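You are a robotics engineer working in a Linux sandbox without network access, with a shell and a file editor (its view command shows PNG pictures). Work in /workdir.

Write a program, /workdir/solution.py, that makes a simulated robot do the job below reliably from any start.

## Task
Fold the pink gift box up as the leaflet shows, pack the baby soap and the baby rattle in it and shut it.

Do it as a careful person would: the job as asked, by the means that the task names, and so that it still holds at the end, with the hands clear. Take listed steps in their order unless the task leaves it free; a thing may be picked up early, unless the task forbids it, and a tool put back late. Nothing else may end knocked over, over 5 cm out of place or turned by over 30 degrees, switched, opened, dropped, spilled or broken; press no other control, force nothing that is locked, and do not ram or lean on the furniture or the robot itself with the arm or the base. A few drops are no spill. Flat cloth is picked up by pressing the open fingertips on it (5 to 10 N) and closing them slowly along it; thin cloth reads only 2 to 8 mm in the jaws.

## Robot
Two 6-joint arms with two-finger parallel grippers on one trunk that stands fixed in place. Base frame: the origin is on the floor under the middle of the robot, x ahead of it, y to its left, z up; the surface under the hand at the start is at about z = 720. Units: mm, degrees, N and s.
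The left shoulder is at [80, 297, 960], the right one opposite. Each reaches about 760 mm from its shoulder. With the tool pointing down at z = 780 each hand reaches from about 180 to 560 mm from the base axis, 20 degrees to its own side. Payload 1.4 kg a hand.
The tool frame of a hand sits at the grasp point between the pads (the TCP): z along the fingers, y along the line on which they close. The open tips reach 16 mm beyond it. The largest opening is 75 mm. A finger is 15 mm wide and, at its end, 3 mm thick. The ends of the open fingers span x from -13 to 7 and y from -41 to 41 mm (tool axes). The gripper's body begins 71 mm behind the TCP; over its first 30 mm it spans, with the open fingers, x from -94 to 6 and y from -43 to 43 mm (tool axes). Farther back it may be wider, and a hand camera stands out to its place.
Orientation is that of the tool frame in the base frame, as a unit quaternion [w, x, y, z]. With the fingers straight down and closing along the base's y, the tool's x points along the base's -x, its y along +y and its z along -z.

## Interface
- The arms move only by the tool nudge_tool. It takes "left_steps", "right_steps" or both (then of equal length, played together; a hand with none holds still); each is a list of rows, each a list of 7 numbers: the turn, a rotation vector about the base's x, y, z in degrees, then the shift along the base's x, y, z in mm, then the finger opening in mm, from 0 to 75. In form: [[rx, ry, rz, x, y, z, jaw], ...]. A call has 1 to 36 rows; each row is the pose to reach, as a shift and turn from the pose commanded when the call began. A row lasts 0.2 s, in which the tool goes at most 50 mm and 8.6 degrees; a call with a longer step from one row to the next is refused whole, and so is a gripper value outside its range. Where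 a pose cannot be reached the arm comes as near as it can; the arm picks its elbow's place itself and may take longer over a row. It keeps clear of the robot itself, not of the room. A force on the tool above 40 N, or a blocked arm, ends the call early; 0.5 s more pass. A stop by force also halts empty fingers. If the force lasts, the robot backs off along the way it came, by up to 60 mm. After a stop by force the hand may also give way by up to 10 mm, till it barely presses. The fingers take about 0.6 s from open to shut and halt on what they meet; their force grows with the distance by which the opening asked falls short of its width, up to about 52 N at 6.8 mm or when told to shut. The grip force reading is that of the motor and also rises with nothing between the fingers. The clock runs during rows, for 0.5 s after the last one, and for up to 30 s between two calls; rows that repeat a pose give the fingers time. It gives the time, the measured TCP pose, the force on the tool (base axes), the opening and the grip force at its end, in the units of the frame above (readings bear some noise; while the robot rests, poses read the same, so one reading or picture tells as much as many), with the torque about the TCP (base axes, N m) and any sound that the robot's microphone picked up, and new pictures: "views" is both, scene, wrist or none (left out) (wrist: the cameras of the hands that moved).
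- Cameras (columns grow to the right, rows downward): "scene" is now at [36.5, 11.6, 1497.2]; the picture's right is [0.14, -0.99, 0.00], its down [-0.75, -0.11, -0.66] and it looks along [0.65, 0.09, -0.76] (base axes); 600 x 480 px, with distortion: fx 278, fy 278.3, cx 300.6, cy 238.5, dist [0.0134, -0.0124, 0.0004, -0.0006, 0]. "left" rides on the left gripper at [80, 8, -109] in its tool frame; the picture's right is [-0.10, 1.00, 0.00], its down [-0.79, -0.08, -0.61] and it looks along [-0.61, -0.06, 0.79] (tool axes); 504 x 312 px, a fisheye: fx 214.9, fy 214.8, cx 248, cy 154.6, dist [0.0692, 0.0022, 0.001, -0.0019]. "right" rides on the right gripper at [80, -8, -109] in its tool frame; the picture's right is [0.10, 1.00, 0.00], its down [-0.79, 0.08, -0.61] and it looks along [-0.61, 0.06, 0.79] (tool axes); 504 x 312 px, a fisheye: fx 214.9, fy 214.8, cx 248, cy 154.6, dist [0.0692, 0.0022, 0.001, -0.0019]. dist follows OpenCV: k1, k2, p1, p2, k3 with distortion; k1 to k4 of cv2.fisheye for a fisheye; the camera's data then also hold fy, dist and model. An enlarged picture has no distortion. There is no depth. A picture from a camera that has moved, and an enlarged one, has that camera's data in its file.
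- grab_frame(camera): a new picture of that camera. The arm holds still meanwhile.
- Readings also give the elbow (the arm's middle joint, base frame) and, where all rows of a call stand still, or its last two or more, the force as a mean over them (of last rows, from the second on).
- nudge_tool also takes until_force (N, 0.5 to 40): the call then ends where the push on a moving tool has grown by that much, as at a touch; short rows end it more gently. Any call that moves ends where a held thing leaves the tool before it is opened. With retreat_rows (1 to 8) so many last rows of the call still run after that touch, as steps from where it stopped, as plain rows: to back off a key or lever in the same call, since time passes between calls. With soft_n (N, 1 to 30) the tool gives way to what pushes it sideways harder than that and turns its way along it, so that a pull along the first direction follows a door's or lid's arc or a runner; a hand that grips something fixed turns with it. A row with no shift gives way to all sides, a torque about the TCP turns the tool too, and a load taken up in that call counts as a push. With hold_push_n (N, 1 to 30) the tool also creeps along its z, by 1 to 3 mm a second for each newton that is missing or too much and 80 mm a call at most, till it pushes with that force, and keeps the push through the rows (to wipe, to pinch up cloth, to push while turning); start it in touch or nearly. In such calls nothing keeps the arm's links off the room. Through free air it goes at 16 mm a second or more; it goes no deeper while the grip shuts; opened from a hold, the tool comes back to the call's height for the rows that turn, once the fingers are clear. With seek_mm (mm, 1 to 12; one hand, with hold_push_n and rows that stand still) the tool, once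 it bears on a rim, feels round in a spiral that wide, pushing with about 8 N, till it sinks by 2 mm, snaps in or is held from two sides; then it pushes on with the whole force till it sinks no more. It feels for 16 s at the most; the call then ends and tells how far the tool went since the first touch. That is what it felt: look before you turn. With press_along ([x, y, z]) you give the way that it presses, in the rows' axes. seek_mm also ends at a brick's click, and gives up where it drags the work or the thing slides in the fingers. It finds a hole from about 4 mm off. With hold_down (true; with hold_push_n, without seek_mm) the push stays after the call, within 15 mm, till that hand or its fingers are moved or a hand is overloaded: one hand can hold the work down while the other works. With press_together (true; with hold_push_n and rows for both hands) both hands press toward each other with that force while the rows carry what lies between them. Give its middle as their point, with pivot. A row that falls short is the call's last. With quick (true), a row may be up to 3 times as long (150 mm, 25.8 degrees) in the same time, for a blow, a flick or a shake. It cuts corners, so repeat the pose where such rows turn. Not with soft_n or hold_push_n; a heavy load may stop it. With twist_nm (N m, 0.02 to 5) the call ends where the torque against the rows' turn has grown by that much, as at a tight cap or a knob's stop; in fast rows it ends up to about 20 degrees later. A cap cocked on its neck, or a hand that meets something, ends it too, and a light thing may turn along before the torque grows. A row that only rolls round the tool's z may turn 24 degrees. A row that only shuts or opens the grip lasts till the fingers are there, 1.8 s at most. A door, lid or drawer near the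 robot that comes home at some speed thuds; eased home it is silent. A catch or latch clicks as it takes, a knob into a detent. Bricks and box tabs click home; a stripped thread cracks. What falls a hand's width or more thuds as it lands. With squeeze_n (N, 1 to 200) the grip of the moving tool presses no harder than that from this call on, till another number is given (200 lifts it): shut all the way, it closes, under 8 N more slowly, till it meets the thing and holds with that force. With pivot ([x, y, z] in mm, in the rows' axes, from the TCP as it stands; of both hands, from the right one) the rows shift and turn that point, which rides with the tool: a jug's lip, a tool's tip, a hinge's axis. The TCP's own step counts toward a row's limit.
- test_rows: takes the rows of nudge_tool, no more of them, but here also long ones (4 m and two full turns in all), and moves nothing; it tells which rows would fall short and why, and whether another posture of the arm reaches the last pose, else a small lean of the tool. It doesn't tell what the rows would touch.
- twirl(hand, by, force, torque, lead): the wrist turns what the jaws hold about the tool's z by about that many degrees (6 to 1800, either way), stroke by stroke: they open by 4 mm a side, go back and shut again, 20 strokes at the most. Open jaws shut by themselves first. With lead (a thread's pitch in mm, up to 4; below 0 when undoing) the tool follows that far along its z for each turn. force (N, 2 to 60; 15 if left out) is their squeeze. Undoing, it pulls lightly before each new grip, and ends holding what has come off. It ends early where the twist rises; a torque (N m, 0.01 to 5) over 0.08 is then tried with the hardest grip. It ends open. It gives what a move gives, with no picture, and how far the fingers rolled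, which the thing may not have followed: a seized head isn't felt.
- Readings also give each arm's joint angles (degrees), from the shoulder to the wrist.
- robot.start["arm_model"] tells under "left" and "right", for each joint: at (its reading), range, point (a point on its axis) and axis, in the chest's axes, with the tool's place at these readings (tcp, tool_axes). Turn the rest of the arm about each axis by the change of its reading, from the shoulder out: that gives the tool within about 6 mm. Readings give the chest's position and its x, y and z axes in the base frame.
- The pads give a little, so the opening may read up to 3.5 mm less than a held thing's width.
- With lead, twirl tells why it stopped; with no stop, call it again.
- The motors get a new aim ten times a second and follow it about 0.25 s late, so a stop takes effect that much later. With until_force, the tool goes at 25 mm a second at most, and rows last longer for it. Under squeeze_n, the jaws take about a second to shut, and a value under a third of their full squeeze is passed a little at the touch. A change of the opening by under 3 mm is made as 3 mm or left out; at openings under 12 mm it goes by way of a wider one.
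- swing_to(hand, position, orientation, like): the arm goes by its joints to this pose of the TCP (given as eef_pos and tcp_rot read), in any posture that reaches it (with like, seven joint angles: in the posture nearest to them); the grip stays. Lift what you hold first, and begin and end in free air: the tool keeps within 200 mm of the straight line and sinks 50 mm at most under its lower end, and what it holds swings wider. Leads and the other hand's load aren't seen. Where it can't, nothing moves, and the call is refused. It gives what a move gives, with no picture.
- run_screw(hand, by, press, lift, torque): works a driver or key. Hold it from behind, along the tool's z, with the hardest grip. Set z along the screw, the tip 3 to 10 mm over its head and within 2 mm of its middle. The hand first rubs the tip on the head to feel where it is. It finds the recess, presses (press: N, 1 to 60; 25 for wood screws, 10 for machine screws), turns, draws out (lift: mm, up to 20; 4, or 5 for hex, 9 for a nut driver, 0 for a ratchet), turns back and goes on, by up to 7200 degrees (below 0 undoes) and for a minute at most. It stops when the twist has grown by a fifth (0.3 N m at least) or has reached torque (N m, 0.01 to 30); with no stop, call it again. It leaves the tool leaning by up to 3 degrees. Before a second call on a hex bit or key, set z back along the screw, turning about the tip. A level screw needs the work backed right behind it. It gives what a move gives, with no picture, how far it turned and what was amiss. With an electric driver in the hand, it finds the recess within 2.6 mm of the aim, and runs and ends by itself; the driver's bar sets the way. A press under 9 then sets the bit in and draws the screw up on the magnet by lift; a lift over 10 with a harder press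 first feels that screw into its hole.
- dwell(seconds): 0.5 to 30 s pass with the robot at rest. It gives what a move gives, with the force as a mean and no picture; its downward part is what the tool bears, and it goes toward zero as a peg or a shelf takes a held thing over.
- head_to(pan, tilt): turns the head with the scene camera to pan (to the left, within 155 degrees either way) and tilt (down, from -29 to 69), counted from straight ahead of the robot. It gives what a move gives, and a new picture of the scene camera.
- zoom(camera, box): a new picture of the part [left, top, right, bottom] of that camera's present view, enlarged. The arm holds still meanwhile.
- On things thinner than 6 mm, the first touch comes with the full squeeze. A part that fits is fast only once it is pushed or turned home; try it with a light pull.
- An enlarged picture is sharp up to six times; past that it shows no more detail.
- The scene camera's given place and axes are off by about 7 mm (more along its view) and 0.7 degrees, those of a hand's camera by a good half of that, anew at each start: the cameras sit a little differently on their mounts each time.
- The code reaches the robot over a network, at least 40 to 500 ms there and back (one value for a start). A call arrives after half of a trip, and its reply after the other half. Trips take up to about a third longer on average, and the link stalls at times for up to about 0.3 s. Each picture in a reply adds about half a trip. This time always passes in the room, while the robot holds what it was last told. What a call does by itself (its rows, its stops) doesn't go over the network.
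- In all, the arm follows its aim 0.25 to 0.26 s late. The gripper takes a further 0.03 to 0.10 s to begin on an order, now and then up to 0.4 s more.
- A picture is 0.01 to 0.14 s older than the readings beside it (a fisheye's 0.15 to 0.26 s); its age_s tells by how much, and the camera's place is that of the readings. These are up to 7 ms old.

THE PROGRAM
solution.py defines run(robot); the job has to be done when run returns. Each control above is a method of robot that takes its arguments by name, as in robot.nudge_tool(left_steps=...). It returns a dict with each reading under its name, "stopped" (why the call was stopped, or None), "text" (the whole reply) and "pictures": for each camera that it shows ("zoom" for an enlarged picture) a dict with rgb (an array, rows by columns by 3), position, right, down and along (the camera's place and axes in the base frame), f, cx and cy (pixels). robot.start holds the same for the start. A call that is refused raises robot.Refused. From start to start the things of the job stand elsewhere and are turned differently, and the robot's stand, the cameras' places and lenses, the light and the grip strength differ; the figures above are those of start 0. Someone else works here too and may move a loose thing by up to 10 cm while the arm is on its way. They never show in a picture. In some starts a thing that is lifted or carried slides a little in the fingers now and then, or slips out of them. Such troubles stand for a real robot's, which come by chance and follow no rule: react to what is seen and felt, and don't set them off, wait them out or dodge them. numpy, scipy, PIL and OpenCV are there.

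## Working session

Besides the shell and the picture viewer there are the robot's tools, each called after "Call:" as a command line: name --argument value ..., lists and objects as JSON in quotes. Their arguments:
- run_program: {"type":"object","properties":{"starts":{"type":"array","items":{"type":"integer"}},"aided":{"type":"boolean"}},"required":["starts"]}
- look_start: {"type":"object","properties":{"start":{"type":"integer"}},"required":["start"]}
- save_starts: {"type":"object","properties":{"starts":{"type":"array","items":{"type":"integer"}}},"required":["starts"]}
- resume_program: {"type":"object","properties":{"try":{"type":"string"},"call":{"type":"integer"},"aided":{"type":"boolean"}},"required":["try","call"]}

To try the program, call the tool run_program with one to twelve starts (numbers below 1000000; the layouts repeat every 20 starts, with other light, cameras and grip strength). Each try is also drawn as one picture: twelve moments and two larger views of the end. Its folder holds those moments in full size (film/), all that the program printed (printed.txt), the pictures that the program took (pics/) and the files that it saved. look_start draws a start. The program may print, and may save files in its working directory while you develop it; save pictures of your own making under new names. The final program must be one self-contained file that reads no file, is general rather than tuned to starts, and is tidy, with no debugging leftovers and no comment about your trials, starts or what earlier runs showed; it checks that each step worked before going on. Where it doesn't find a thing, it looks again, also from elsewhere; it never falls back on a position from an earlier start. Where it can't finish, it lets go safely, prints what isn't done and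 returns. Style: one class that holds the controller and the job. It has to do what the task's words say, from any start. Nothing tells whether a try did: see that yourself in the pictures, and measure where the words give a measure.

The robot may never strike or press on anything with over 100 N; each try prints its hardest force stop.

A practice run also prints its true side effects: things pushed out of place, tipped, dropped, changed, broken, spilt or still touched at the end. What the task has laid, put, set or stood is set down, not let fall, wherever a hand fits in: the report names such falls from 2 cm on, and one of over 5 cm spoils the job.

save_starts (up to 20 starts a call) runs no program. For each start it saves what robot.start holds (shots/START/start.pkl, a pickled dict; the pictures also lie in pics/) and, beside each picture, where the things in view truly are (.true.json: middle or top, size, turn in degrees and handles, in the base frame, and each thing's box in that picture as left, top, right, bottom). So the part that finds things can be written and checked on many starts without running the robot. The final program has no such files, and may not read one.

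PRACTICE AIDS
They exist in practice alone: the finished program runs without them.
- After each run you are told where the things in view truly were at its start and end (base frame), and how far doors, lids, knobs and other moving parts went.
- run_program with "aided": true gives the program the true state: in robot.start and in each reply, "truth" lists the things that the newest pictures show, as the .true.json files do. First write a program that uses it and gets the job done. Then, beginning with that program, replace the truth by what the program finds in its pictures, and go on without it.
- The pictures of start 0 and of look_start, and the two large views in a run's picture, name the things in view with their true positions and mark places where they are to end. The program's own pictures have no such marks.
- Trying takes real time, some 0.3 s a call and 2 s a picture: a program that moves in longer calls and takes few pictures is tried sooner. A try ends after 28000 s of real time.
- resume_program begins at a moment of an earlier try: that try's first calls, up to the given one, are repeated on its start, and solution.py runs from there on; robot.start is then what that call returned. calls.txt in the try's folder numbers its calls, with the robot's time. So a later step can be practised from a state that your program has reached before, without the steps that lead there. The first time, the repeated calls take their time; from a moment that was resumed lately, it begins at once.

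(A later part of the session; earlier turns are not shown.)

Call:
run_program --starts '[13,19,1,6,11,14,16,17]' --aided true

```text
start 13: the program ran to its end; ended at 1550 s after 878 calls; force stops 0; side effects: none; picture: runs/050_start13/film.png
truly, at the start (base frame, mm): pink gift box middle [467.0, -39.0, 721.0], turned 151.0 degrees; baby soap middle [633.0, 181.0, 729.0], turned 73.0 degrees; pink gift box inside top [466.0, -40.0, 723.0], turned 151.0 degrees; baby rattle middle [644.0, -381.0, 729.0], turned 114.0 degrees; pink gift box lid flap middle [339.0, -271.0, 721.0], turned to 0.0 degrees (shut 90.0, open 0.0); pink gift box lid middle [380.0, -198.0, 721.0], turned to -0.0 degrees (shut 90.0, open 0.0); pink gift box left lid wing middle [467.0, -249.0, 721.0], turned to 0.0 degrees (shut 90.0, open 0.0); pink gift box right lid wing middle [289.0, -151.0, 721.0], turned to 0.0 degrees (shut 90.0, open 0.0); loose right pink cabinet door middle [742.0, 677.0, 855.0], turned 132.0 degrees; screwdriver middle [768.0, 401.0, 733.0], turned 42.0 degrees
truly, at the end (base frame, mm): pink gift box middle [443.0, 165.0, 721.0], turned 146.0 degrees; baby soap middle [463.0, 145.0, 732.0], turned -32.0 degrees; pink gift box inside top [442.0, 163.0, 723.0], turned 146.0 degrees; baby rattle middle [411.0, 168.0, 732.0], turned -17.0 degrees; pink gift box right front ear middle [431.0, 250.0, 749.0], turned to 89.6 degrees (shut 90.0, open 0.0); pink gift box right side middle [371.0, 214.0, 748.0], turned to 88.7 degrees (shut 90.0, open 0.0); pink gift box wall top middle [479.0, 217.0, 775.0], turned to 76.6 degrees (shut 90.0, open 0.0); pink gift box front wall middle [481.0, 220.0, 748.0], turned to 89.6 degrees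 (shut 90.0, open 0.0); pink gift box inner wall middle [477.0, 214.0, 750.0], turned to 102.4 degrees (shut 90.0, open 0.0); pink gift box right back ear middle [358.0, 142.0, 749.0], turned to 83.0 degrees (shut 90.0, open 0.0); right pink door pivot pin middle [558.0, 649.0, 866.0], slid to -0.0 (shut 0.0, open 8.0); pink gift box right lid wing middle [286.0, 80.0, 797.0], turned to 89.5 degrees (shut 90.0, open 0.0); pink gift box back wall middle [393.0, 91.0, 735.0], turned to 30.2 degrees (shut 90.0, open 0.0); pink gift box lid flap middle [320.0, -17.0, 831.0], turned to 60.8 degrees (shut 90.0, open 0.0); pink gift box left side middle [515.0, 116.0, 748.0], turned to 88.9 degrees (shut 90.0, open 0.0); pink gift box left back ear middle [454.0, 78.0, 749.0], turned to 84.2 degrees (shut 90.0, open 0.0)
truly, parts that move: pink gift box lid flap turns from 90 (shut) to 0 (open) degrees: 0 at the start, 0 to 106.2 on the way, 60.8 at the end; pink gift box lid turns from 90 (shut) to 0 (open) degrees: -0 at the start, -0.8 to 12.9 on the way, -0.8 at the end; pink gift box left lid wing turns from 90 (shut) to 0 (open) degrees: 0 at the start, 0 to 159.2 on the way, 93.6 at the end; pink gift box right lid wing turns from 90 (shut) to 0 (open) degrees: 0 at the start, 0 to 152.8 on the way, 89.5 at the end; pink gift box right front ear turns from 90 (shut) to 0 (open) degrees: -0 at the start, -72.2 to 169.2 on the way, 89.6 at the end; pink gift box back wall turns from 90 (shut) to 0 (open) degrees: -0 at the start, -0.9 to 90.1 on the way, 30.2 at the end; pink gift box left back ear turns from 90 (shut) to 0 (open) degrees: 0 at the start, -36.9 to 154.7 on the way, 84.2 at the end; pink gift box right back ear turns from 90 (shut) to 0 (open) degrees: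 0 at the start, -72.2 to 92.1 on the way, 83 at the end
NOTE 315 549.1 stopped in row 20 (left hand): the arm was blocked (hand on something outside); the comman ['stopped in row 20 (left hand): the arm was blocked (hand on something outside); the commanded pose is now the measured one']
NOTE 329 573.8 stopped in row 23 (left hand): the arm was blocked (hand on something outside); the comman ['stopped in row 23 (left hand): the arm was blocked (hand on something outside); the commanded pose is now the measured one']
NOTE 569 993.8 stopped in row 2 (left hand): the held thing left the tool; the commanded pose is now the  ['stopped in row 2 (left hand): the held thing left the tool; the commanded pose is now the measured one']
NOTE 575 1003.0  ['heard: click, click']
Trouble in the step "pack the things": the box is not to be seen as it should be
   at call 842
Trouble in the step "pack the things": the box is not to be seen as it should be
   at call 850
Trouble in the step "pack the things": the box is not to be seen as it should be
   at call 858
Trouble in the step "pack the things": the box is not to be seen as it should be
   at call 866
Trouble in the step "pack the things": the box is not to be seen as it should be
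   at call 874
Not done: pack the things; shut the lid

start 19: the program ran to its end; ended at 1066 s after 651 calls; force stops 0; side effects: none; picture: runs/050_start19/film.png
truly, at the start (base frame, mm): pink gift box middle [283.0, -50.0, 721.0], turned -154.0 degrees; baby soap middle [483.0, 104.0, 729.0], turned -37.0 degrees; pink gift box inside top [284.0, -52.0, 723.0], turned -154.0 degrees; baby rattle middle [494.0, -437.0, 729.0], turned 141.0 degrees; right pink door handle screw middle [441.0, 583.0, 884.0], turned to 0.0 degrees (shut 0.0, open 720.0); right pink door pivot pin middle [408.0, 599.0, 866.0], slid to -0.0 (shut 0.0, open 8.0); loose right pink cabinet door middle [592.0, 627.0, 855.0], turned 132.0 degrees; pink gift box right back ear middle [223.0, -183.0, 721.0], turned to 0.0 degrees (shut 90.0, open 0.0); pink gift box right lid wing middle [274.0, -261.0, 721.0], turned to 0.0 degrees (shut 90.0, open 0.0); pink gift box back wall middle [325.0, -134.0, 721.0], turned to -0.0 degrees (shut 90.0, open 0.0); screwdriver middle [618.0, 351.0, 733.0], turned 42.0 degrees; pink gift box lid middle [364.0, -213.0, 721.0], turned to -0.0 degrees (shut 90.0, open 0.0); pink gift box right side middle [182.0, -101.0, 721.0], turned to -0.0 degrees (shut 90.0, open 0.0); pink gift box lid flap middle [401.0, -288.0, 721.0], turned to 0.0 degrees (shut 90.0, open 0.0); pink gift box left lid wing middle [456.0, -170.0, 721.0], turned to 0.0 degrees (shut 90.0, open 0.0); pink gift box left back ear middle [426.0, -83.0, 721.0], turned to 0.0 degrees (shut 90.0, open 0.0)
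truly, at the end (base frame, mm): pink gift box middle [355.0, 30.0, 722.0], turned -177.0 degrees; baby soap middle [388.0, 394.0, 729.0], turned 87.0 degrees; pink gift box inside top [355.0, 28.0, 723.0], turned -177.0 degrees; baby rattle middle [494.0, -437.0, 729.0], turned 141.0 degrees; pink gift box lid flap middle [371.0, -234.0, 722.0], turned to 0.1 degrees (shut 90.0, open 0.0); pink gift box right lid wing middle [265.0, -160.0, 722.0], turned to 0.1 degrees (shut 90.0, open 0.0); pink gift box wall top middle [349.0, 129.0, 767.0], turned to 46.0 degrees (shut 90.0, open 0.0); screwdriver middle [580.0, -569.0, 731.0], turned 84.0 degrees; pink gift box lid middle [366.0, -151.0, 721.0], turned to -0.0 degrees (shut 90.0, open 0.0); pink gift box inner wall middle [350.0, 103.0, 778.0], turned to 65.1 degrees (shut 90.0, open 0.0); pink gift box front wall middle [350.0, 113.0, 742.0], turned to 51.7 degrees (shut 90.0, open 0.0); loose right pink cabinet door middle [592.0, 627.0, 855.0], turned 132.0 degrees; screwdriver middle [618.0, 351.0, 733.0], turned 42.0 degrees; pink gift box right front ear middle [295.0, 90.0, 747.0], turned to 88.5 degrees (shut 90.0, open 0.0); pink gift box left lid wing middle [467.0, -148.0, 722.0], turned to 0.1 degrees (shut 90.0, open 0.0); pink gift box left front ear middle [407.0, 97.0, 747.0], turned to 88.2 degrees (shut 90.0, open 0.0)
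truly, parts that move: right pink door handle screw turns from 0 (shut) to 720 (open) degrees: 0 at the start, 0 to 0 on the way, 0 at the end; right pink door pivot pin slides from 0 (shut) to 8 (open) mm: -0 at the start, -0 to -0 on the way, -0 at the end; pink gift box right back ear turns from 90 (shut) to 0 (open) degrees: 0 at the start, -67.4 to 164.6 on the way, 86.7 at the end; pink gift box right lid wing turns from 90 (shut) to 0 (open) degrees: 0 at the start, 0 to 0.1 on the way, 0.1 at the end; pink gift box back wall turns from 90 (shut) to 0 (open) degrees: -0 at the start, -1 to 1.2 on the way, 0 at the end; pink gift box lid turns from 90 (shut) to 0 (open) degrees: -0 at the start, -0.1 to 0.8 on the way, -0 at the end; pink gift box right side turns from 90 (shut) to 0 (open) degrees: -0 at the start, -0 to 157.6 on the way, 91.5 at the end; pink gift box lid flap turns from 90 (shut) to 0 (open) degrees: 0 at the start, 0 to 0.1 on the way, 0.1 at the end
NOTE 323 524.5 stopped in row 20 (left hand): the arm was blocked (hand on something outside); the comman ['stopped in row 20 (left hand): the arm was blocked (hand on something outside); the commanded pose is now the measured one']
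NOTE 566 921.9 stopped in row 2 (left hand): the held thing left the tool; the commanded pose is now the  ['stopped in row 2 (left hand): the held thing left the tool; the commanded pose is now the measured one']
Trouble in the step "lock the front wall": the tabs have not clicked home
   at call 595
Trouble in the step "lock the front wall": the tabs have not clicked home
   at call 608
Trouble in the step "lock the front wall": the tabs have not clicked home
   at call 621
Trouble in the step "lock the front wall": the tabs have not clicked home
   at call 634
Trouble in the step "lock the front wall": the tabs have not clicked home
   at call 647
Not done: lock the front wall; fold the wings and the flap; raise the back wall; pack the things; shut the lid

start 1: the program ran to its end; ended at 1396 s after 829 calls; force stops 0; side effects: none; picture: runs/050_start1/film.png
truly, at the start (base frame, mm): pink gift box middle [366.0, -107.0, 721.0], turned 146.0 degrees; baby soap middle [492.0, 147.0, 729.0], turned -176.0 degrees; pink gift box inside top [365.0, -109.0, 723.0], turned 146.0 degrees; baby rattle middle [459.0, -365.0, 729.0], turned -48.0 degrees; right pink door pivot pin middle [458.0, 649.0, 866.0], slid to -0.0 (shut 0.0, open 8.0); pink gift box lid middle [265.0, -257.0, 721.0], turned to -0.0 degrees (shut 90.0, open 0.0); pink gift box back wall middle [314.0, -184.0, 721.0], turned to -0.0 degrees (shut 90.0, open 0.0); pink gift box left lid wing middle [347.0, -317.0, 721.0], turned to 0.0 degrees (shut 90.0, open 0.0); pink gift box left back ear middle [408.0, -247.0, 721.0], turned to 0.0 degrees (shut 90.0, open 0.0); pink gift box lid flap middle [218.0, -326.0, 721.0], turned to 0.0 degrees (shut 90.0, open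 0.0); pink gift box right lid wing middle [179.0, -203.0, 721.0], turned to 0.0 degrees (shut 90.0, open 0.0); screwdriver middle [668.0, 401.0, 733.0], turned 42.0 degrees; pink gift box right back ear middle [221.0, -121.0, 721.0], turned to 0.0 degrees (shut 90.0, open 0.0); loose right pink cabinet door middle [642.0, 677.0, 855.0], turned 132.0 degrees; pink gift box left side middle [460.0, -170.0, 721.0], turned to -0.0 degrees (shut 90.0, open 0.0); pink gift box right side middle [272.0, -44.0, 721.0], turned to -0.0 degrees (shut 90.0, open 0.0)
truly, at the end (base frame, mm): pink gift box middle [380.0, 39.0, 721.0], turned 178.0 degrees; baby soap middle [410.0, 34.0, 732.0], turned 0.0 degrees; pink gift box inside top [380.0, 37.0, 723.0], turned 178.0 degrees; baby rattle middle [340.0, 41.0, 732.0], turned 19.0 degrees; pink gift box wall top middle [381.0, 102.0, 775.0], turned to 89.4 degrees (shut 90.0, open 0.0); pink gift box right front ear middle [324.0, 104.0, 748.0], turned to 89.6 degrees (shut 90.0, open 0.0); pink gift box lid flap middle [377.0, -63.0, 896.0], turned to 61.5 degrees (shut 90.0, open 0.0); pink gift box front wall middle [382.0, 106.0, 748.0], turned to 89.5 degrees (shut 90.0, open 0.0); screwdriver middle [630.0, -519.0, 731.0], turned 84.0 degrees; pink gift box lid middle [377.0, -72.0, 822.0], turned to 33.2 degrees (shut 90.0, open 0.0); pink gift box inner wall middle [381.0, 98.0, 748.0], turned to 89.9 degrees (shut 90.0, open 0.0); pink gift box right lid wing middle [295.0, -50.0, 828.0], turned to 90.4 degrees (shut 90.0, open 0.0); screwdriver middle [668.0, 401.0, 733.0], turned 42.0 degrees; pink gift box left lid wing middle [458.0, -55.0, 828.0], turned to 93.0 degrees (shut 90.0, open 0.0); pink gift box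 right side middle [293.0, 41.0, 748.0], turned to 89.2 degrees (shut 90.0, open 0.0); loose right pink cabinet door middle [642.0, 677.0, 855.0], turned 132.0 degrees
truly, parts that move: right pink door pivot pin slides from 0 (shut) to 8 (open) mm: -0 at the start, -0 to -0 on the way, -0 at the end; pink gift box lid turns from 90 (shut) to 0 (open) degrees: -0 at the start, -0.3 to 60.3 on the way, 33.2 at the end; pink gift box back wall turns from 90 (shut) to 0 (open) degrees: -0 at the start, -1.4 to 90.5 on the way, 48.6 at the end; pink gift box left lid wing turns from 90 (shut) to 0 (open) degrees: 0 at the start, 0 to 159.6 on the way, 93 at the end; pink gift box left back ear turns from 90 (shut) to 0 (open) degrees: 0 at the start, -63.3 to 151.9 on the way, 89.1 at the end; pink gift box lid flap turns from 90 (shut) to 0 (open) degrees: 0 at the start, 0 to 107.5 on the way, 61.5 at the end; pink gift box right lid wing turns from 90 (shut) to 0 (open) degrees: 0 at the start, 0 to 154.2 on the way, 90.4 at the end; pink gift box right back ear turns from 90 (shut) to 0 (open) degrees: 0 at the start, -42.6 to 91.8 on the way, 89.1 at the end
NOTE 314 505.3 stopped in row 17 (left hand): the arm was blocked (hand on something outside); the comman ['stopped in row 17 (left hand): the arm was blocked (hand on something outside); the commanded pose is now the measured one']
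NOTE 315 507.2 stopped in row 4 (left hand): the arm was blocked (hand on something outside); the command ['stopped in row 4 (left hand): the arm was blocked (hand on something outside); the commanded pose is now the measured one']
NOTE 540 893.0 stopped in row 8 (left hand): the held thing left the tool; the commanded pose is now the  ['stopped in row 8 (left hand): the held thing left the tool; the commanded pose is now the measured one']
NOTE 543 898.3 stopped in row 2 (left hand): the held thing left the tool; the commanded pose is now the  ['stopped in row 2 (left hand): the held thing left the tool; the commanded pose is now the measured one']
NOTE 549 906.9  ['heard: click, click']
Trouble in the step "shut the lid": the right hand has slipped on the lid
   at call 789
Trouble in the step "shut the lid": the box is not to be seen as it should be
   at call 801
Trouble in the step "shut the lid": the box is not to be seen as it should be
   at call 809
Trouble in the step "shut the lid": the box is not to be seen as it should be
   at call 817
Trouble in the step "shut the lid": the box is not to be seen as it should be
   at call 825
Not done: shut the lid

start 6: the program ran to its end; ended at 375 s after 235 calls; force stops 0; side effects: none; picture: runs/050_start6/film.png
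truly, at the start (base frame, mm): pink gift box middle [310.0, -97.0, 721.0], turned 147.0 degrees; baby soap middle [534.0, 178.0, 729.0], turned -88.0 degrees; pink gift box inside top [309.0, -99.0, 723.0], turned 147.0 degrees; baby rattle middle [501.0, -343.0, 729.0], turned 97.0 degrees; pink gift box left back ear middle [354.0, -236.0, 721.0], turned to 0.0 degrees (shut 90.0, open 0.0); pink gift box left lid wing middle [294.0, -307.0, 721.0], turned to 0.0 degrees (shut 90.0, open 0.0); pink gift box back wall middle [259.0, -175.0, 721.0], turned to -0.0 degrees (shut 90.0, open 0.0); pink gift box lid middle [211.0, -249.0, 721.0], turned to -0.0 degrees (shut 90.0, open 0.0); right pink door pivot pin middle [458.0, 649.0, 866.0], slid to -0.0 (shut 0.0, open 8.0); pink gift box left side middle [405.0, -159.0, 721.0], turned to -0.0 degrees (shut 90.0, open 0.0); pink gift box lid flap middle [165.0, -319.0, 721.0], turned to 0.0 degrees (shut 90.0, open 0.0); pink gift box right lid wing middle [124.0, -196.0, 721.0], turned to 0.0 degrees (shut 90.0, open 0.0); pink gift box right back ear middle [164.0, -113.0, 721.0], turned to 0.0 degrees (shut 90.0, open 0.0); pink gift box left front ear middle [455.0, -81.0, 721.0], turned to -0.0 degrees (shut 90.0, open 0.0); pink gift box right side middle [215.0, -36.0, 721.0], turned to -0.0 degrees (shut 90.0, open 0.0); pink gift box front wall middle [361.0, -19.0, 721.0], turned to -0.0 degrees (shut 90.0, open 0.0)
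truly, at the end (base frame, mm): pink gift box middle [310.0, -97.0, 721.0], turned 147.0 degrees; baby soap middle [534.0, 178.0, 729.0], turned -88.0 degrees; pink gift box inside top [309.0, -99.0, 723.0], turned 147.0 degrees; baby rattle middle [501.0, -343.0, 729.0], turned 97.0 degrees; pink gift box left lid wing middle [294.0, -307.0, 721.0], turned to 0.0 degrees (shut 90.0, open 0.0); pink gift box lid flap middle [165.0, -319.0, 721.0], turned to 0.0 degrees (shut 90.0, open 0.0); pink gift box lid middle [211.0, -249.0, 721.0], turned to -0.0 degrees (shut 90.0, open 0.0); pink gift box left back ear middle [354.0, -236.0, 721.0], turned to 0.0 degrees (shut 90.0, open 0.0); pink gift box back wall middle [259.0, -175.0, 721.0], turned to -0.0 degrees (shut 90.0, open 0.0); pink gift box right lid wing middle [124.0, -196.0, 721.0], turned to 0.0 degrees (shut 90.0, open 0.0); pink gift box left side middle [405.0, -159.0, 721.0], turned to -0.0 degrees (shut 90.0, open 0.0); screwdriver middle [630.0, -519.0, 731.0], turned 84.0 degrees; pink gift box right back ear middle [164.0, -113.0, 721.0], turned to 0.0 degrees (shut 90.0, open 0.0); screwdriver middle [668.0, 401.0, 733.0], turned 42.0 degrees; pink gift box left front ear middle [455.0, -81.0, 721.0], turned to -0.0 degrees (shut 90.0, open 0.0); pink gift box right front ear middle [265.0, 42.0, 721.0], turned to -0.0 degrees (shut 90.0, open 0.0)
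truly, parts that move: pink gift box left back ear turns from 90 (shut) to 0 (open) degrees: 0 at the start, 0 to 0 on the way, 0 at the end; pink gift box left lid wing turns from 90 (shut) to 0 (open) degrees: 0 at the start, 0 to 0 on the way, 0 at the end; pink gift box back wall turns from 90 (shut) to 0 (open) degrees: -0 at the start, -0 to -0 on the way, -0 at the end; pink gift box lid turns from 90 (shut) to 0 (open) degrees: -0 at the start, -0 to -0 on the way, -0 at the end; right pink door pivot pin slides from 0 (shut) to 8 (open) mm: -0 at the start, -0 to -0 on the way, -0 at the end; pink gift box left side turns from 90 (shut) to 0 (open) degrees: -0 at the start, -0 to -0 on the way, -0 at the end; pink gift box lid flap turns from 90 (shut) to 0 (open) degrees: 0 at the start, 0 to 0 on the way, 0 at the end; pink gift box right lid wing turns from 90 (shut) to 0 (open) degrees: 0 at the start, 0 to 0 on the way, 0 at the end
Trouble in the step "make room": the baby soap is still in the way
   at call 75
Trouble in the step "make room": the baby soap is still in the way
   at call 114
Trouble in the step "make room": the baby soap is still in the way
   at call 153
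Trouble in the step "make room": the baby soap is still in the way
   at call 192
Trouble in the step "make room": the baby soap is still in the way
   at call 231
Not done: make room; lay out the blank; fold up the sides; fold in the ears; lock the front wall; fold the wings and the flap; raise the back wall; pack the things; shut the lid

start 11: the program ran to its end; ended at 1302 s after 694 calls; force stops 0; side effects: none; picture: runs/050_start11/film.png
truly, at the start (base frame, mm): pink gift box middle [388.0, -67.0, 721.0], turned -165.0 degrees; baby soap middle [601.0, 162.0, 729.0], turned -83.0 degrees; pink gift box inside top [388.0, -69.0, 723.0], turned -165.0 degrees; baby rattle middle [565.0, -427.0, 729.0], turned 126.0 degrees; pink gift box right back ear middle [303.0, -186.0, 721.0], turned to 0.0 degrees (shut 90.0, open 0.0); pink gift box right lid wing middle [338.0, -272.0, 721.0], turned to 0.0 degrees (shut 90.0, open 0.0); pink gift box back wall middle [412.0, -157.0, 721.0], turned to -0.0 degrees (shut 90.0, open 0.0); pink gift box lid middle [436.0, -242.0, 721.0], turned to -0.0 degrees (shut 90.0, open 0.0); pink gift box right side middle [279.0, -97.0, 721.0], turned to -0.0 degrees (shut 90.0, open 0.0); pink gift box lid flap middle [458.0, -322.0, 721.0], turned to 0.0 degrees (shut 90.0, open 0.0); pink gift box left lid wing middle [535.0, -218.0, 721.0], turned to 0.0 degrees (shut 90.0, open 0.0); pink gift box left back ear middle [521.0, -127.0, 721.0], turned to 0.0 degrees (shut 90.0, open 0.0); pink gift box right front ear middle [254.0, -8.0, 721.0], turned to -0.0 degrees (shut 90.0, open 0.0); pink gift box front wall middle [363.0, 23.0, 721.0], turned to -0.0 degrees (shut 90.0, open 0.0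); pink gift box left side middle [497.0, -37.0, 721.0], turned to -0.0 degrees (shut 90.0, open 0.0); pink gift box wall top middle [355.0, 52.0, 721.0], turned to -0.0 degrees (shut 90.0, open 0.0)
truly, at the end (base frame, mm): pink gift box middle [345.0, 30.0, 722.0], turned -173.0 degrees; baby soap middle [398.0, 389.0, 729.0], turned -90.0 degrees; pink gift box inside top [345.0, 28.0, 723.0], turned -173.0 degrees; baby rattle middle [565.0, -427.0, 729.0], turned 126.0 degrees; pink gift box lid flap middle [375.0, -233.0, 722.0], turned to 0.1 degrees (shut 90.0, open 0.0); pink gift box right lid wing middle [265.0, -165.0, 722.0], turned to 0.0 degrees (shut 90.0, open 0.0); pink gift box wall top middle [333.0, 130.0, 766.0], turned to 33.8 degrees (shut 90.0, open 0.0); pink gift box inner wall middle [336.0, 106.0, 780.0], turned to 72.3 degrees (shut 90.0, open 0.0); pink gift box lid middle [366.0, -150.0, 722.0], turned to -0.1 degrees (shut 90.0, open 0.0); pink gift box front wall middle [335.0, 113.0, 742.0], turned to 50.6 degrees (shut 90.0, open 0.0); pink gift box right front ear middle [281.0, 87.0, 748.0], turned to 88.9 degrees (shut 90.0, open 0.0); pink gift box left front ear middle [394.0, 100.0, 748.0], turned to 87.6 degrees (shut 90.0, open 0.0); pink gift box left lid wing middle [467.0, -142.0, 722.0], turned to 0.1 degrees (shut 90.0, open 0.0); pink gift box back wall middle [356.0, -63.0, 722.0], turned to 0.0 degrees (shut 90.0, open 0.0); pink gift box right back ear middle [295.0, -41.0, 748.0], turned to 86.3 degrees (shut 90.0, open 0.0); screwdriver middle [680.0, -569.0, 731.0], turned 84.0 degrees
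truly, parts that move: pink gift box right back ear turns from 90 (shut) to 0 (open) degrees: 0 at the start, -41.1 to 162.2 on the way, 86.3 at the end; pink gift box right lid wing turns from 90 (shut) to 0 (open) degrees: 0 at the start, 0 to 0.1 on the way, 0 at the end; pink gift box back wall turns from 90 (shut) to 0 (open) degrees: -0 at the start, -1 to 0.9 on the way, 0 at the end; pink gift box lid turns from 90 (shut) to 0 (open) degrees: -0 at the start, -0.2 to 0.5 on the way, -0.1 at the end; pink gift box right side turns from 90 (shut) to 0 (open) degrees: -0 at the start, -0 to 149.9 on the way, 89.4 at the end; pink gift box lid flap turns from 90 (shut) to 0 (open) degrees: 0 at the start, 0 to 0.1 on the way, 0.1 at the end; pink gift box left lid wing turns from 90 (shut) to 0 (open) degrees: 0 at the start, 0 to 0.1 on the way, 0.1 at the end; pink gift box left back ear turns from 90 (shut) to 0 (open) degrees: 0 at the start, -52.3 to 162.6 on the way, 87.7 at the end
NOTE 227 391.0 stopped in row 20 (left hand): the held thing left the tool; the commanded pose is now the ['stopped in row 20 (left hand): the held thing left the tool; the commanded pose is now the measured one']
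NOTE 507 929.3 stopped in row 1 (left hand): the held thing left the tool; the commanded pose is now the  ['stopped in row 1 (left hand): the held thing left the tool; the commanded pose is now the measured one']
Trouble in the step "lock the front wall": the tabs have not clicked home
   at call 527
Trouble in the step "lock the front wall": the tabs have not clicked home
   at call 592
Trouble in the step "lock the front wall": the tabs have not clicked home
   at call 664
Trouble in the step "lock the front wall": the tabs have not clicked home
   at call 677
Trouble in the step "lock the front wall": the tabs have not clicked home
   at call 690
Not done: lock the front wall; fold the wings and the flap; raise the back wall; pack the things; shut the lid

start 14: the program ran to its end; ended at 1079 s after 656 calls; force stops 0; side effects: none; picture: runs/050_start14/film.png
truly, at the start (base frame, mm): pink gift box middle [388.0, -97.0, 721.0], turned -147.0 degrees; baby soap middle [516.0, 106.0, 729.0], turned 102.0 degrees; pink gift box inside top [389.0, -99.0, 723.0], turned -147.0 degrees; baby rattle middle [541.0, -440.0, 729.0], turned 20.0 degrees; right pink door pivot pin middle [458.0, 599.0, 866.0], slid to -0.0 (shut 0.0, open 8.0); loose right pink cabinet door middle [642.0, 627.0, 855.0], turned 132.0 degrees; screwdriver middle [668.0, 351.0, 733.0], turned 42.0 degrees; cabinet top panel middle [284.0, -915.0, 740.0], turned -94.0 degrees; pink gift box right lid wing middle [402.0, -307.0, 721.0], turned to 0.0 degrees (shut 90.0, open 0.0); screwdriver middle [630.0, -569.0, 731.0], turned 84.0 degrees; loose left teal cabinet door middle [694.0, 610.0, 750.0], turned 117.0 degrees; loose right teal cabinet door middle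 [711.0, 637.0, 776.0], turned 116.0 degrees; loose left pink cabinet door middle [736.0, 640.0, 802.0], turned 117.0 degrees; pink gift box right back ear middle [343.0, -236.0, 721.0], turned to 0.0 degrees (shut 90.0, open 0.0); pink gift box lid flap middle [531.0, -320.0, 721.0], turned to 0.0 degrees (shut 90.0, open 0.0)
truly, at the end (base frame, mm): pink gift box middle [367.0, 33.0, 722.0], turned -177.0 degrees; baby soap middle [396.0, 388.0, 729.0], turned 90.0 degrees; pink gift box inside top [367.0, 31.0, 723.0], turned -177.0 degrees; baby rattle middle [541.0, -440.0, 729.0], turned 20.0 degrees; pink gift box lid flap middle [383.0, -231.0, 722.0], turned to 0.1 degrees (shut 90.0, open 0.0); pink gift box right lid wing middle [276.0, -157.0, 722.0], turned to 0.1 degrees (shut 90.0, open 0.0); pink gift box lid middle [378.0, -148.0, 722.0], turned to -0.0 degrees (shut 90.0, open 0.0); pink gift box wall top middle [364.0, 96.0, 776.0], turned to 70.2 degrees (shut 90.0, open 0.0); pink gift box front wall middle [363.0, 100.0, 748.0], turned to 89.6 degrees (shut 90.0, open 0.0); pink gift box inner wall middle [364.0, 92.0, 751.0], turned to 106.6 degrees (shut 90.0, open 0.0); screwdriver middle [630.0, -569.0, 731.0], turned 84.0 degrees; pink gift box left lid wing middle [479.0, -145.0, 722.0], turned to 0.1 degrees (shut 90.0, open 0.0); loose right pink cabinet door middle [642.0, 627.0, 855.0], turned 132.0 degrees; screwdriver middle [668.0, 351.0, 733.0], turned 42.0 degrees; pink gift box back wall middle [373.0, -60.0, 722.0], turned to -0.0 degrees (shut 90.0, open 0.0); pink gift box right back ear middle [315.0, -36.0, 747.0], turned to 85.6 degrees (shut 90.0, open 0.0)
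truly, parts that move: right pink door pivot pin slides from 0 (shut) to 8 (open) mm: -0 at the start, -0 to -0 on the way, -0 at the end; pink gift box right lid wing turns from 90 (shut) to 0 (open) degrees: 0 at the start, 0 to 0.1 on the way, 0.1 at the end; pink gift box right back ear turns from 90 (shut) to 0 (open) degrees: 0 at the start, -61.9 to 163.3 on the way, 85.6 at the end; pink gift box lid flap turns from 90 (shut) to 0 (open) degrees: 0 at the start, 0 to 0.1 on the way, 0.1 at the end; pink gift box inner wall turns from 90 (shut) to 0 (open) degrees: -0 at the start, -0 to 110.8 on the way, 106.6 at the end; pink gift box lid turns from 90 (shut) to 0 (open) degrees: -0 at the start, -0.1 to 0.4 on the way, -0 at the end; pink gift box right side turns from 90 (shut) to 0 (open) degrees: -0 at the start, -0 to 155.8 on the way, 91.4 at the end; pink gift box back wall turns from 90 (shut) to 0 (open) degrees: -0 at the start, -1.2 to 0.9 on the way, -0 at the end
NOTE 570 933.4 stopped in row 3 (left hand): the held thing left the tool; the commanded pose is now the  ['stopped in row 3 (left hand): the held thing left the tool; the commanded pose is now the measured one']
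Trouble in the step "lock the front wall": the tabs have not clicked home
   at call 600
Trouble in the step "lock the front wall": the tabs have not clicked home
   at call 613
Trouble in the step "lock the front wall": the tabs have not clicked home
   at call 626
Trouble in the step "lock the front wall": the tabs have not clicked home
   at call 639
Trouble in the step "lock the front wall": the tabs have not clicked home
   at call 652
Not done: lock the front wall; fold the wings and the flap; raise the back wall; pack the things; shut the lid

start 16: the program ran to its end; ended at 1554 s after 938 calls; force stops 0; side effects: none; picture: runs/050_start16/film.png
truly, at the start (base frame, mm): pink gift box middle [306.0, 33.0, 721.0], turned 162.0 degrees; baby soap middle [462.0, 365.0, 729.0], turned -127.0 degrees; pink gift box inside top [305.0, 31.0, 723.0], turned 162.0 degrees; baby rattle middle [489.0, -197.0, 729.0], turned 134.0 degrees; pink gift box wall top middle [345.0, 150.0, 721.0], turned to -0.0 degrees (shut 90.0, open 0.0); pink gift box front wall middle [335.0, 121.0, 721.0], turned to -0.0 degrees (shut 90.0, open 0.0); pink gift box inner wall middle [354.0, 177.0, 721.0], turned to -0.0 degrees (shut 90.0, open 0.0); pink gift box right front ear middle [228.0, 156.0, 721.0], turned to -0.0 degrees (shut 90.0, open 0.0); pink gift box right side middle [198.0, 68.0, 721.0], turned to -0.0 degrees (shut 90.0, open 0.0); pink gift box left front ear middle [442.0, 85.0, 721.0], turned to -0.0 degrees (shut 90.0, open 0.0); cabinet top panel middle [284.0, -715.0, 740.0], turned -94.0 degrees; pink gift box left side middle [413.0, -3.0, 721.0], turned to -0.0 degrees (shut 90.0, open 0.0); screwdriver middle [630.0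, -369.0, 731.0], turned 84.0 degrees; pink gift box back wall middle [276.0, -56.0, 721.0], turned to -0.0 degrees (shut 90.0, open 0.0); pink gift box right back ear middle [169.0, -19.0, 721.0], turned to 0.0 degrees (shut 90.0, open 0.0); pink gift box lid flap middle [222.0, -218.0, 721.0], turned to 0.0 degrees (shut 90.0, open 0.0)
truly, at the end (base frame, mm): pink gift box middle [425.0, 218.0, 721.0], turned 135.0 degrees; baby soap middle [438.0, 193.0, 732.0], turned 139.0 degrees; pink gift box inside top [424.0, 217.0, 723.0], turned 135.0 degrees; baby rattle middle [391.0, 230.0, 732.0], turned -24.0 degrees; pink gift box right side middle [364.0, 279.0, 748.0], turned to 90.4 degrees (shut 90.0, open 0.0); pink gift box right back ear middle [340.0, 214.0, 748.0], turned to 91.5 degrees (shut 90.0, open 0.0); pink gift box wall top middle [470.0, 263.0, 775.0], turned to 81.9 degrees (shut 90.0, open 0.0); pink gift box right lid wing middle [256.0, 164.0, 799.0], turned to 91.8 degrees (shut 90.0, open 0.0); pink gift box inner wall middle [467.0, 261.0, 749.0], turned to 97.2 degrees (shut 90.0, open 0.0); pink gift box front wall middle [472.0, 266.0, 748.0], turned to 89.5 degrees (shut 90.0, open 0.0); pink gift box back wall middle [362.0, 155.0, 736.0], turned to 31.7 degrees (shut 90.0, open 0.0); pink gift box lid middle [309.0, 101.0, 781.0], turned to -1.1 degrees (shut 90.0, open 0.0); cabinet top panel middle [284.0, -715.0, 740.0], turned -94.0 degrees; screwdriver middle [630.0, -369.0, 731.0], turned 84.0 degrees; pink gift box left back ear middle [420.0, 132.0, 748.0], turned to 87.4 degrees (shut 90.0, open 0.0); pink gift box lid flap middle [273.0, 66.0, 834.0], turned to 65.8 degrees (shut 90.0, open 0.0)
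truly, parts that move: pink gift box wall top turns from 90 (shut) to 0 (open) degrees: -0 at the start, -0.1 to 92.3 on the way, 81.9 at the end; pink gift box front wall turns from 90 (shut) to 0 (open) degrees: -0 at the start, -0.1 to 90.5 on the way, 89.5 at the end; pink gift box inner wall turns from 90 (shut) to 0 (open) degrees: -0 at the start, -0 to 99.5 on the way, 97.2 at the end; pink gift box right front ear turns from 90 (shut) to 0 (open) degrees: -0 at the start, -70 to 165.9 on the way, 89.6 at the end; pink gift box right side turns from 90 (shut) to 0 (open) degrees: -0 at the start, -0 to 158.3 on the way, 90.4 at the end; pink gift box left front ear turns from 90 (shut) to 0 (open) degrees: -0 at the start, -56.1 to 161.1 on the way, 89.6 at the end; pink gift box left side turns from 90 (shut) to 0 (open) degrees: -0 at the start, -0 to 154.2 on the way, 89.9 at the end; pink gift box back wall turns from 90 (shut) to 0 (open) degrees: -0 at the start, -1.2 to 90.3 on the way, 31.7 at the end
side); the comman ['stopped in row 10 (left hand): the arm was blocked (hand on something outside); the commanded pose is now the measured one']
NOTE 282 453.9 stopped in row 3 (left hand): the arm was blocked (hand on something outside); the command ['stopped in row 3 (left hand): the arm was blocked (hand on something outside); the commanded pose is now the measured one']
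NOTE 296 478.6 stopped in row 10 (left hand): the arm was blocked (hand on something outside); the comman ['stopped in row 10 (left hand): the arm was blocked (hand on something outside); the commanded pose is now the measured one']
NOTE 297 480.3 stopped in row 3 (left hand): the arm was blocked (hand on something outside); the command ['stopped in row 3 (left hand): the arm was blocked (hand on something outside); the commanded pose is now the measured one']
NOTE 311 505.0 stopped in row 10 (left hand): the arm was blocked (hand on something outside); the comman ['stopped in row 10 (left hand): the arm was blocked (hand on something outside); the commanded pose is now the measured one']
NOTE 312 506.7 stopped in row 3 (left hand): the arm was blocked (hand on something outside); the command ['stopped in row 3 (left hand): the arm was blocked (hand on something outside); the commanded pose is now the measured one']
NOTE 325 526.7 stopped in row 17 (left hand): the arm was blocked (hand on something outside); the comman ['stopped in row 17 (left hand): the arm was blocked (hand on something outside); the commanded pose is now the measured one']
NOTE 630 1029.5 stopped in row 2 (left hand): the held thing left the tool; the commanded pose is now the  ['stopped in row 2 (left hand): the held thing left the tool; the commanded pose is now the measured one']
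NOTE 635 1036.8  ['heard: click, click']
NOTE 710 1174.7 stopped in row 10 (right hand): the arm was blocked (hand on something outside); the comma ['stopped in row 10 (right hand): the arm was blocked (hand on something outside); the commanded pose is now the measured one']
Trouble in the step "pack the things": the baby rattle is out of reach
   at call 890
Trouble in the step "pack the things": the baby rattle is out of reach
   at call 901
Trouble in the step "pack the things": the baby rattle is out of reach
   at call 912
Trouble in the step "pack the things": the baby rattle is out of reach
   at call 923
Trouble in the step "pack the things": the baby rattle is out of reach
   at call 934
Not done: pack the things; shut the lid

start 17: the program ran to its end; ended at 1571 s after 859 calls; force stops 0; side effects: none; picture: runs/050_start17/film.png
truly, at the start (base frame, mm): pink gift box middle [393.0, 119.0, 721.0], turned 165.0 degrees; baby soap middle [528.0, 335.0, 729.0], turned -124.0 degrees; pink gift box inside top [393.0, 117.0, 723.0], turned 165.0 degrees; baby rattle middle [525.0, -255.0, 729.0], turned -16.0 degrees; pink gift box right front ear middle [309.0, 238.0, 721.0], turned to -0.0 degrees (shut 90.0, open 0.0); pink gift box inner wall middle [434.0, 266.0, 721.0], turned to -0.0 degrees (shut 90.0, open 0.0); pink gift box wall top middle [426.0, 237.0, 721.0], turned to -0.0 degrees (shut 90.0, open 0.0); pink gift box front wall middle [418.0, 209.0, 721.0], turned to -0.0 degrees (shut 90.0, open 0.0); pink gift box right side middle [284.0, 148.0, 721.0], turned to -0.0 degrees (shut 90.0, open 0.0); pink gift box left front ear middle [527.0, 178.0, 721.0], turned to -0.0 degrees (shut 90.0, open 0.0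); pink gift box right back ear middle [260.0, 59.0, 721.0], turned to 0.0 degrees (shut 90.0, open 0.0); pink gift box left side middle [503.0, 89.0, 721.0], turned to -0.0 degrees (shut 90.0, open 0.0); pink gift box back wall middle [369.0, 29.0, 721.0], turned to -0.0 degrees (shut 90.0, open 0.0); cabinet top panel middle [334.0, -715.0, 740.0], turned -94.0 degrees; pink gift box lid flap middle [324.0, -137.0, 721.0], turned to 0.0 degrees (shut 90.0, open 0.0); pink gift box left back ear middle [478.0, 0.0, 721.0], turned to 0.0 degrees (shut 90.0, open 0.0)
truly, at the end (base frame, mm): pink gift box middle [407.0, 38.0, 722.0], turned 175.0 degrees; baby soap middle [400.0, 392.0, 729.0], turned -90.0 degrees; pink gift box inside top [406.0, 36.0, 723.0], turned 175.0 degrees; baby rattle middle [398.0, -391.0, 729.0], turned -93.0 degrees; pink gift box lid flap middle [384.0, -225.0, 722.0], turned to 0.1 degrees (shut 90.0, open 0.0); pink gift box wall top middle [415.0, 137.0, 767.0], turned to 33.1 degrees (shut 90.0, open 0.0); pink gift box right lid wing middle [289.0, -137.0, 722.0], turned to 0.1 degrees (shut 90.0, open 0.0); cabinet top panel middle [334.0, -715.0, 740.0], turned -94.0 degrees; pink gift box lid middle [391.0, -142.0, 722.0], turned to -0.0 degrees (shut 90.0, open 0.0); pink gift box inner wall middle [413.0, 113.0, 779.0], turned to 73.8 degrees (shut 90.0, open 0.0); pink gift box right front ear middle [355.0, 107.0, 748.0], turned to 87.4 degrees (shut 90.0, open 0.0); pink gift box front wall middle [414.0, 121.0, 742.0], turned to 51.8 degrees (shut 90.0, open 0.0); pink gift box left lid wing middle [492.0, -154.0, 722.0], turned to 0.1 degrees (shut 90.0, open 0.0); screwdriver middle [680.0, -369.0, 731.0], turned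 84.0 degrees; pink gift box left front ear middle [469.0, 97.0, 748.0], turned to 87.8 degrees (shut 90.0, open 0.0); pink gift box right side middle [320.0, 46.0, 748.0], turned to 90.0 degrees (shut 90.0, open 0.0)
truly, parts that move: pink gift box right front ear turns from 90 (shut) to 0 (open) degrees: -0 at the start, -51.7 to 92.9 on the way, 87.4 at the end; pink gift box inner wall turns from 90 (shut) to 0 (open) degrees: -0 at the start, -0 to 125.1 on the way, 73.8 at the end; pink gift box wall top turns from 90 (shut) to 0 (open) degrees: -0 at the start, -0.1 to 60.8 on the way, 33.1 at the end; pink gift box front wall turns from 90 (shut) to 0 (open) degrees: -0 at the start, -0.1 to 90.6 on the way, 51.8 at the end; pink gift box right side turns from 90 (shut) to 0 (open) degrees: -0 at the start, -0 to 152.9 on the way, 90 at the end; pink gift box left front ear turns from 90 (shut) to 0 (open) degrees: -0 at the start, -68.1 to 161.4 on the way, 87.8 at the end; pink gift box right back ear turns from 90 (shut) to 0 (open) degrees: 0 at the start, -51.6 to 169 on the way, 87.7 at the end; pink gift box left side turns from 90 (shut) to 0 (open) degrees: -0 at the start, -0 to 157.8 on the way, 90.4 at the end
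NOTE 288 490.7 stopped in row 17 (left hand): the arm was blocked (hand on something outside); the comman ['stopped in row 17 (left hand): the arm was blocked (hand on something outside); the commanded pose is now the measured one']
NOTE 289 493.2 stopped in row 4 (left hand): the arm was blocked (hand on something outside); the command ['stopped in row 4 (left hand): the arm was blocked (hand on something outside); the commanded pose is now the measured one']
NOTE 548 968.1 stopped in row 3 (left hand): the held thing left the tool; the commanded pose is now the  ['stopped in row 3 (left hand): the held thing left the tool; the commanded pose is now the measured one']
NOTE 550 971.4 stopped in row 2 (left hand): the held thing left the tool; the commanded pose is now the  ['stopped in row 2 (left hand): the held thing left the tool; the commanded pose is now the measured one']
Trouble in the step "lock the front wall": the tabs have not clicked home
   at call 566
Trouble in the step "lock the front wall": the tabs have not clicked home
   at call 653
Trouble in the step "lock the front wall": the tabs have not clicked home
   at call 718
Trouble in the step "lock the front wall": the tabs have not clicked home
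   at call 783
Trouble in the step "lock the front wall": the tabs have not clicked home
   at call 855
Not done: lock the front wall; fold the wings and the flap; raise the back wall; pack the things; shut the lid
```

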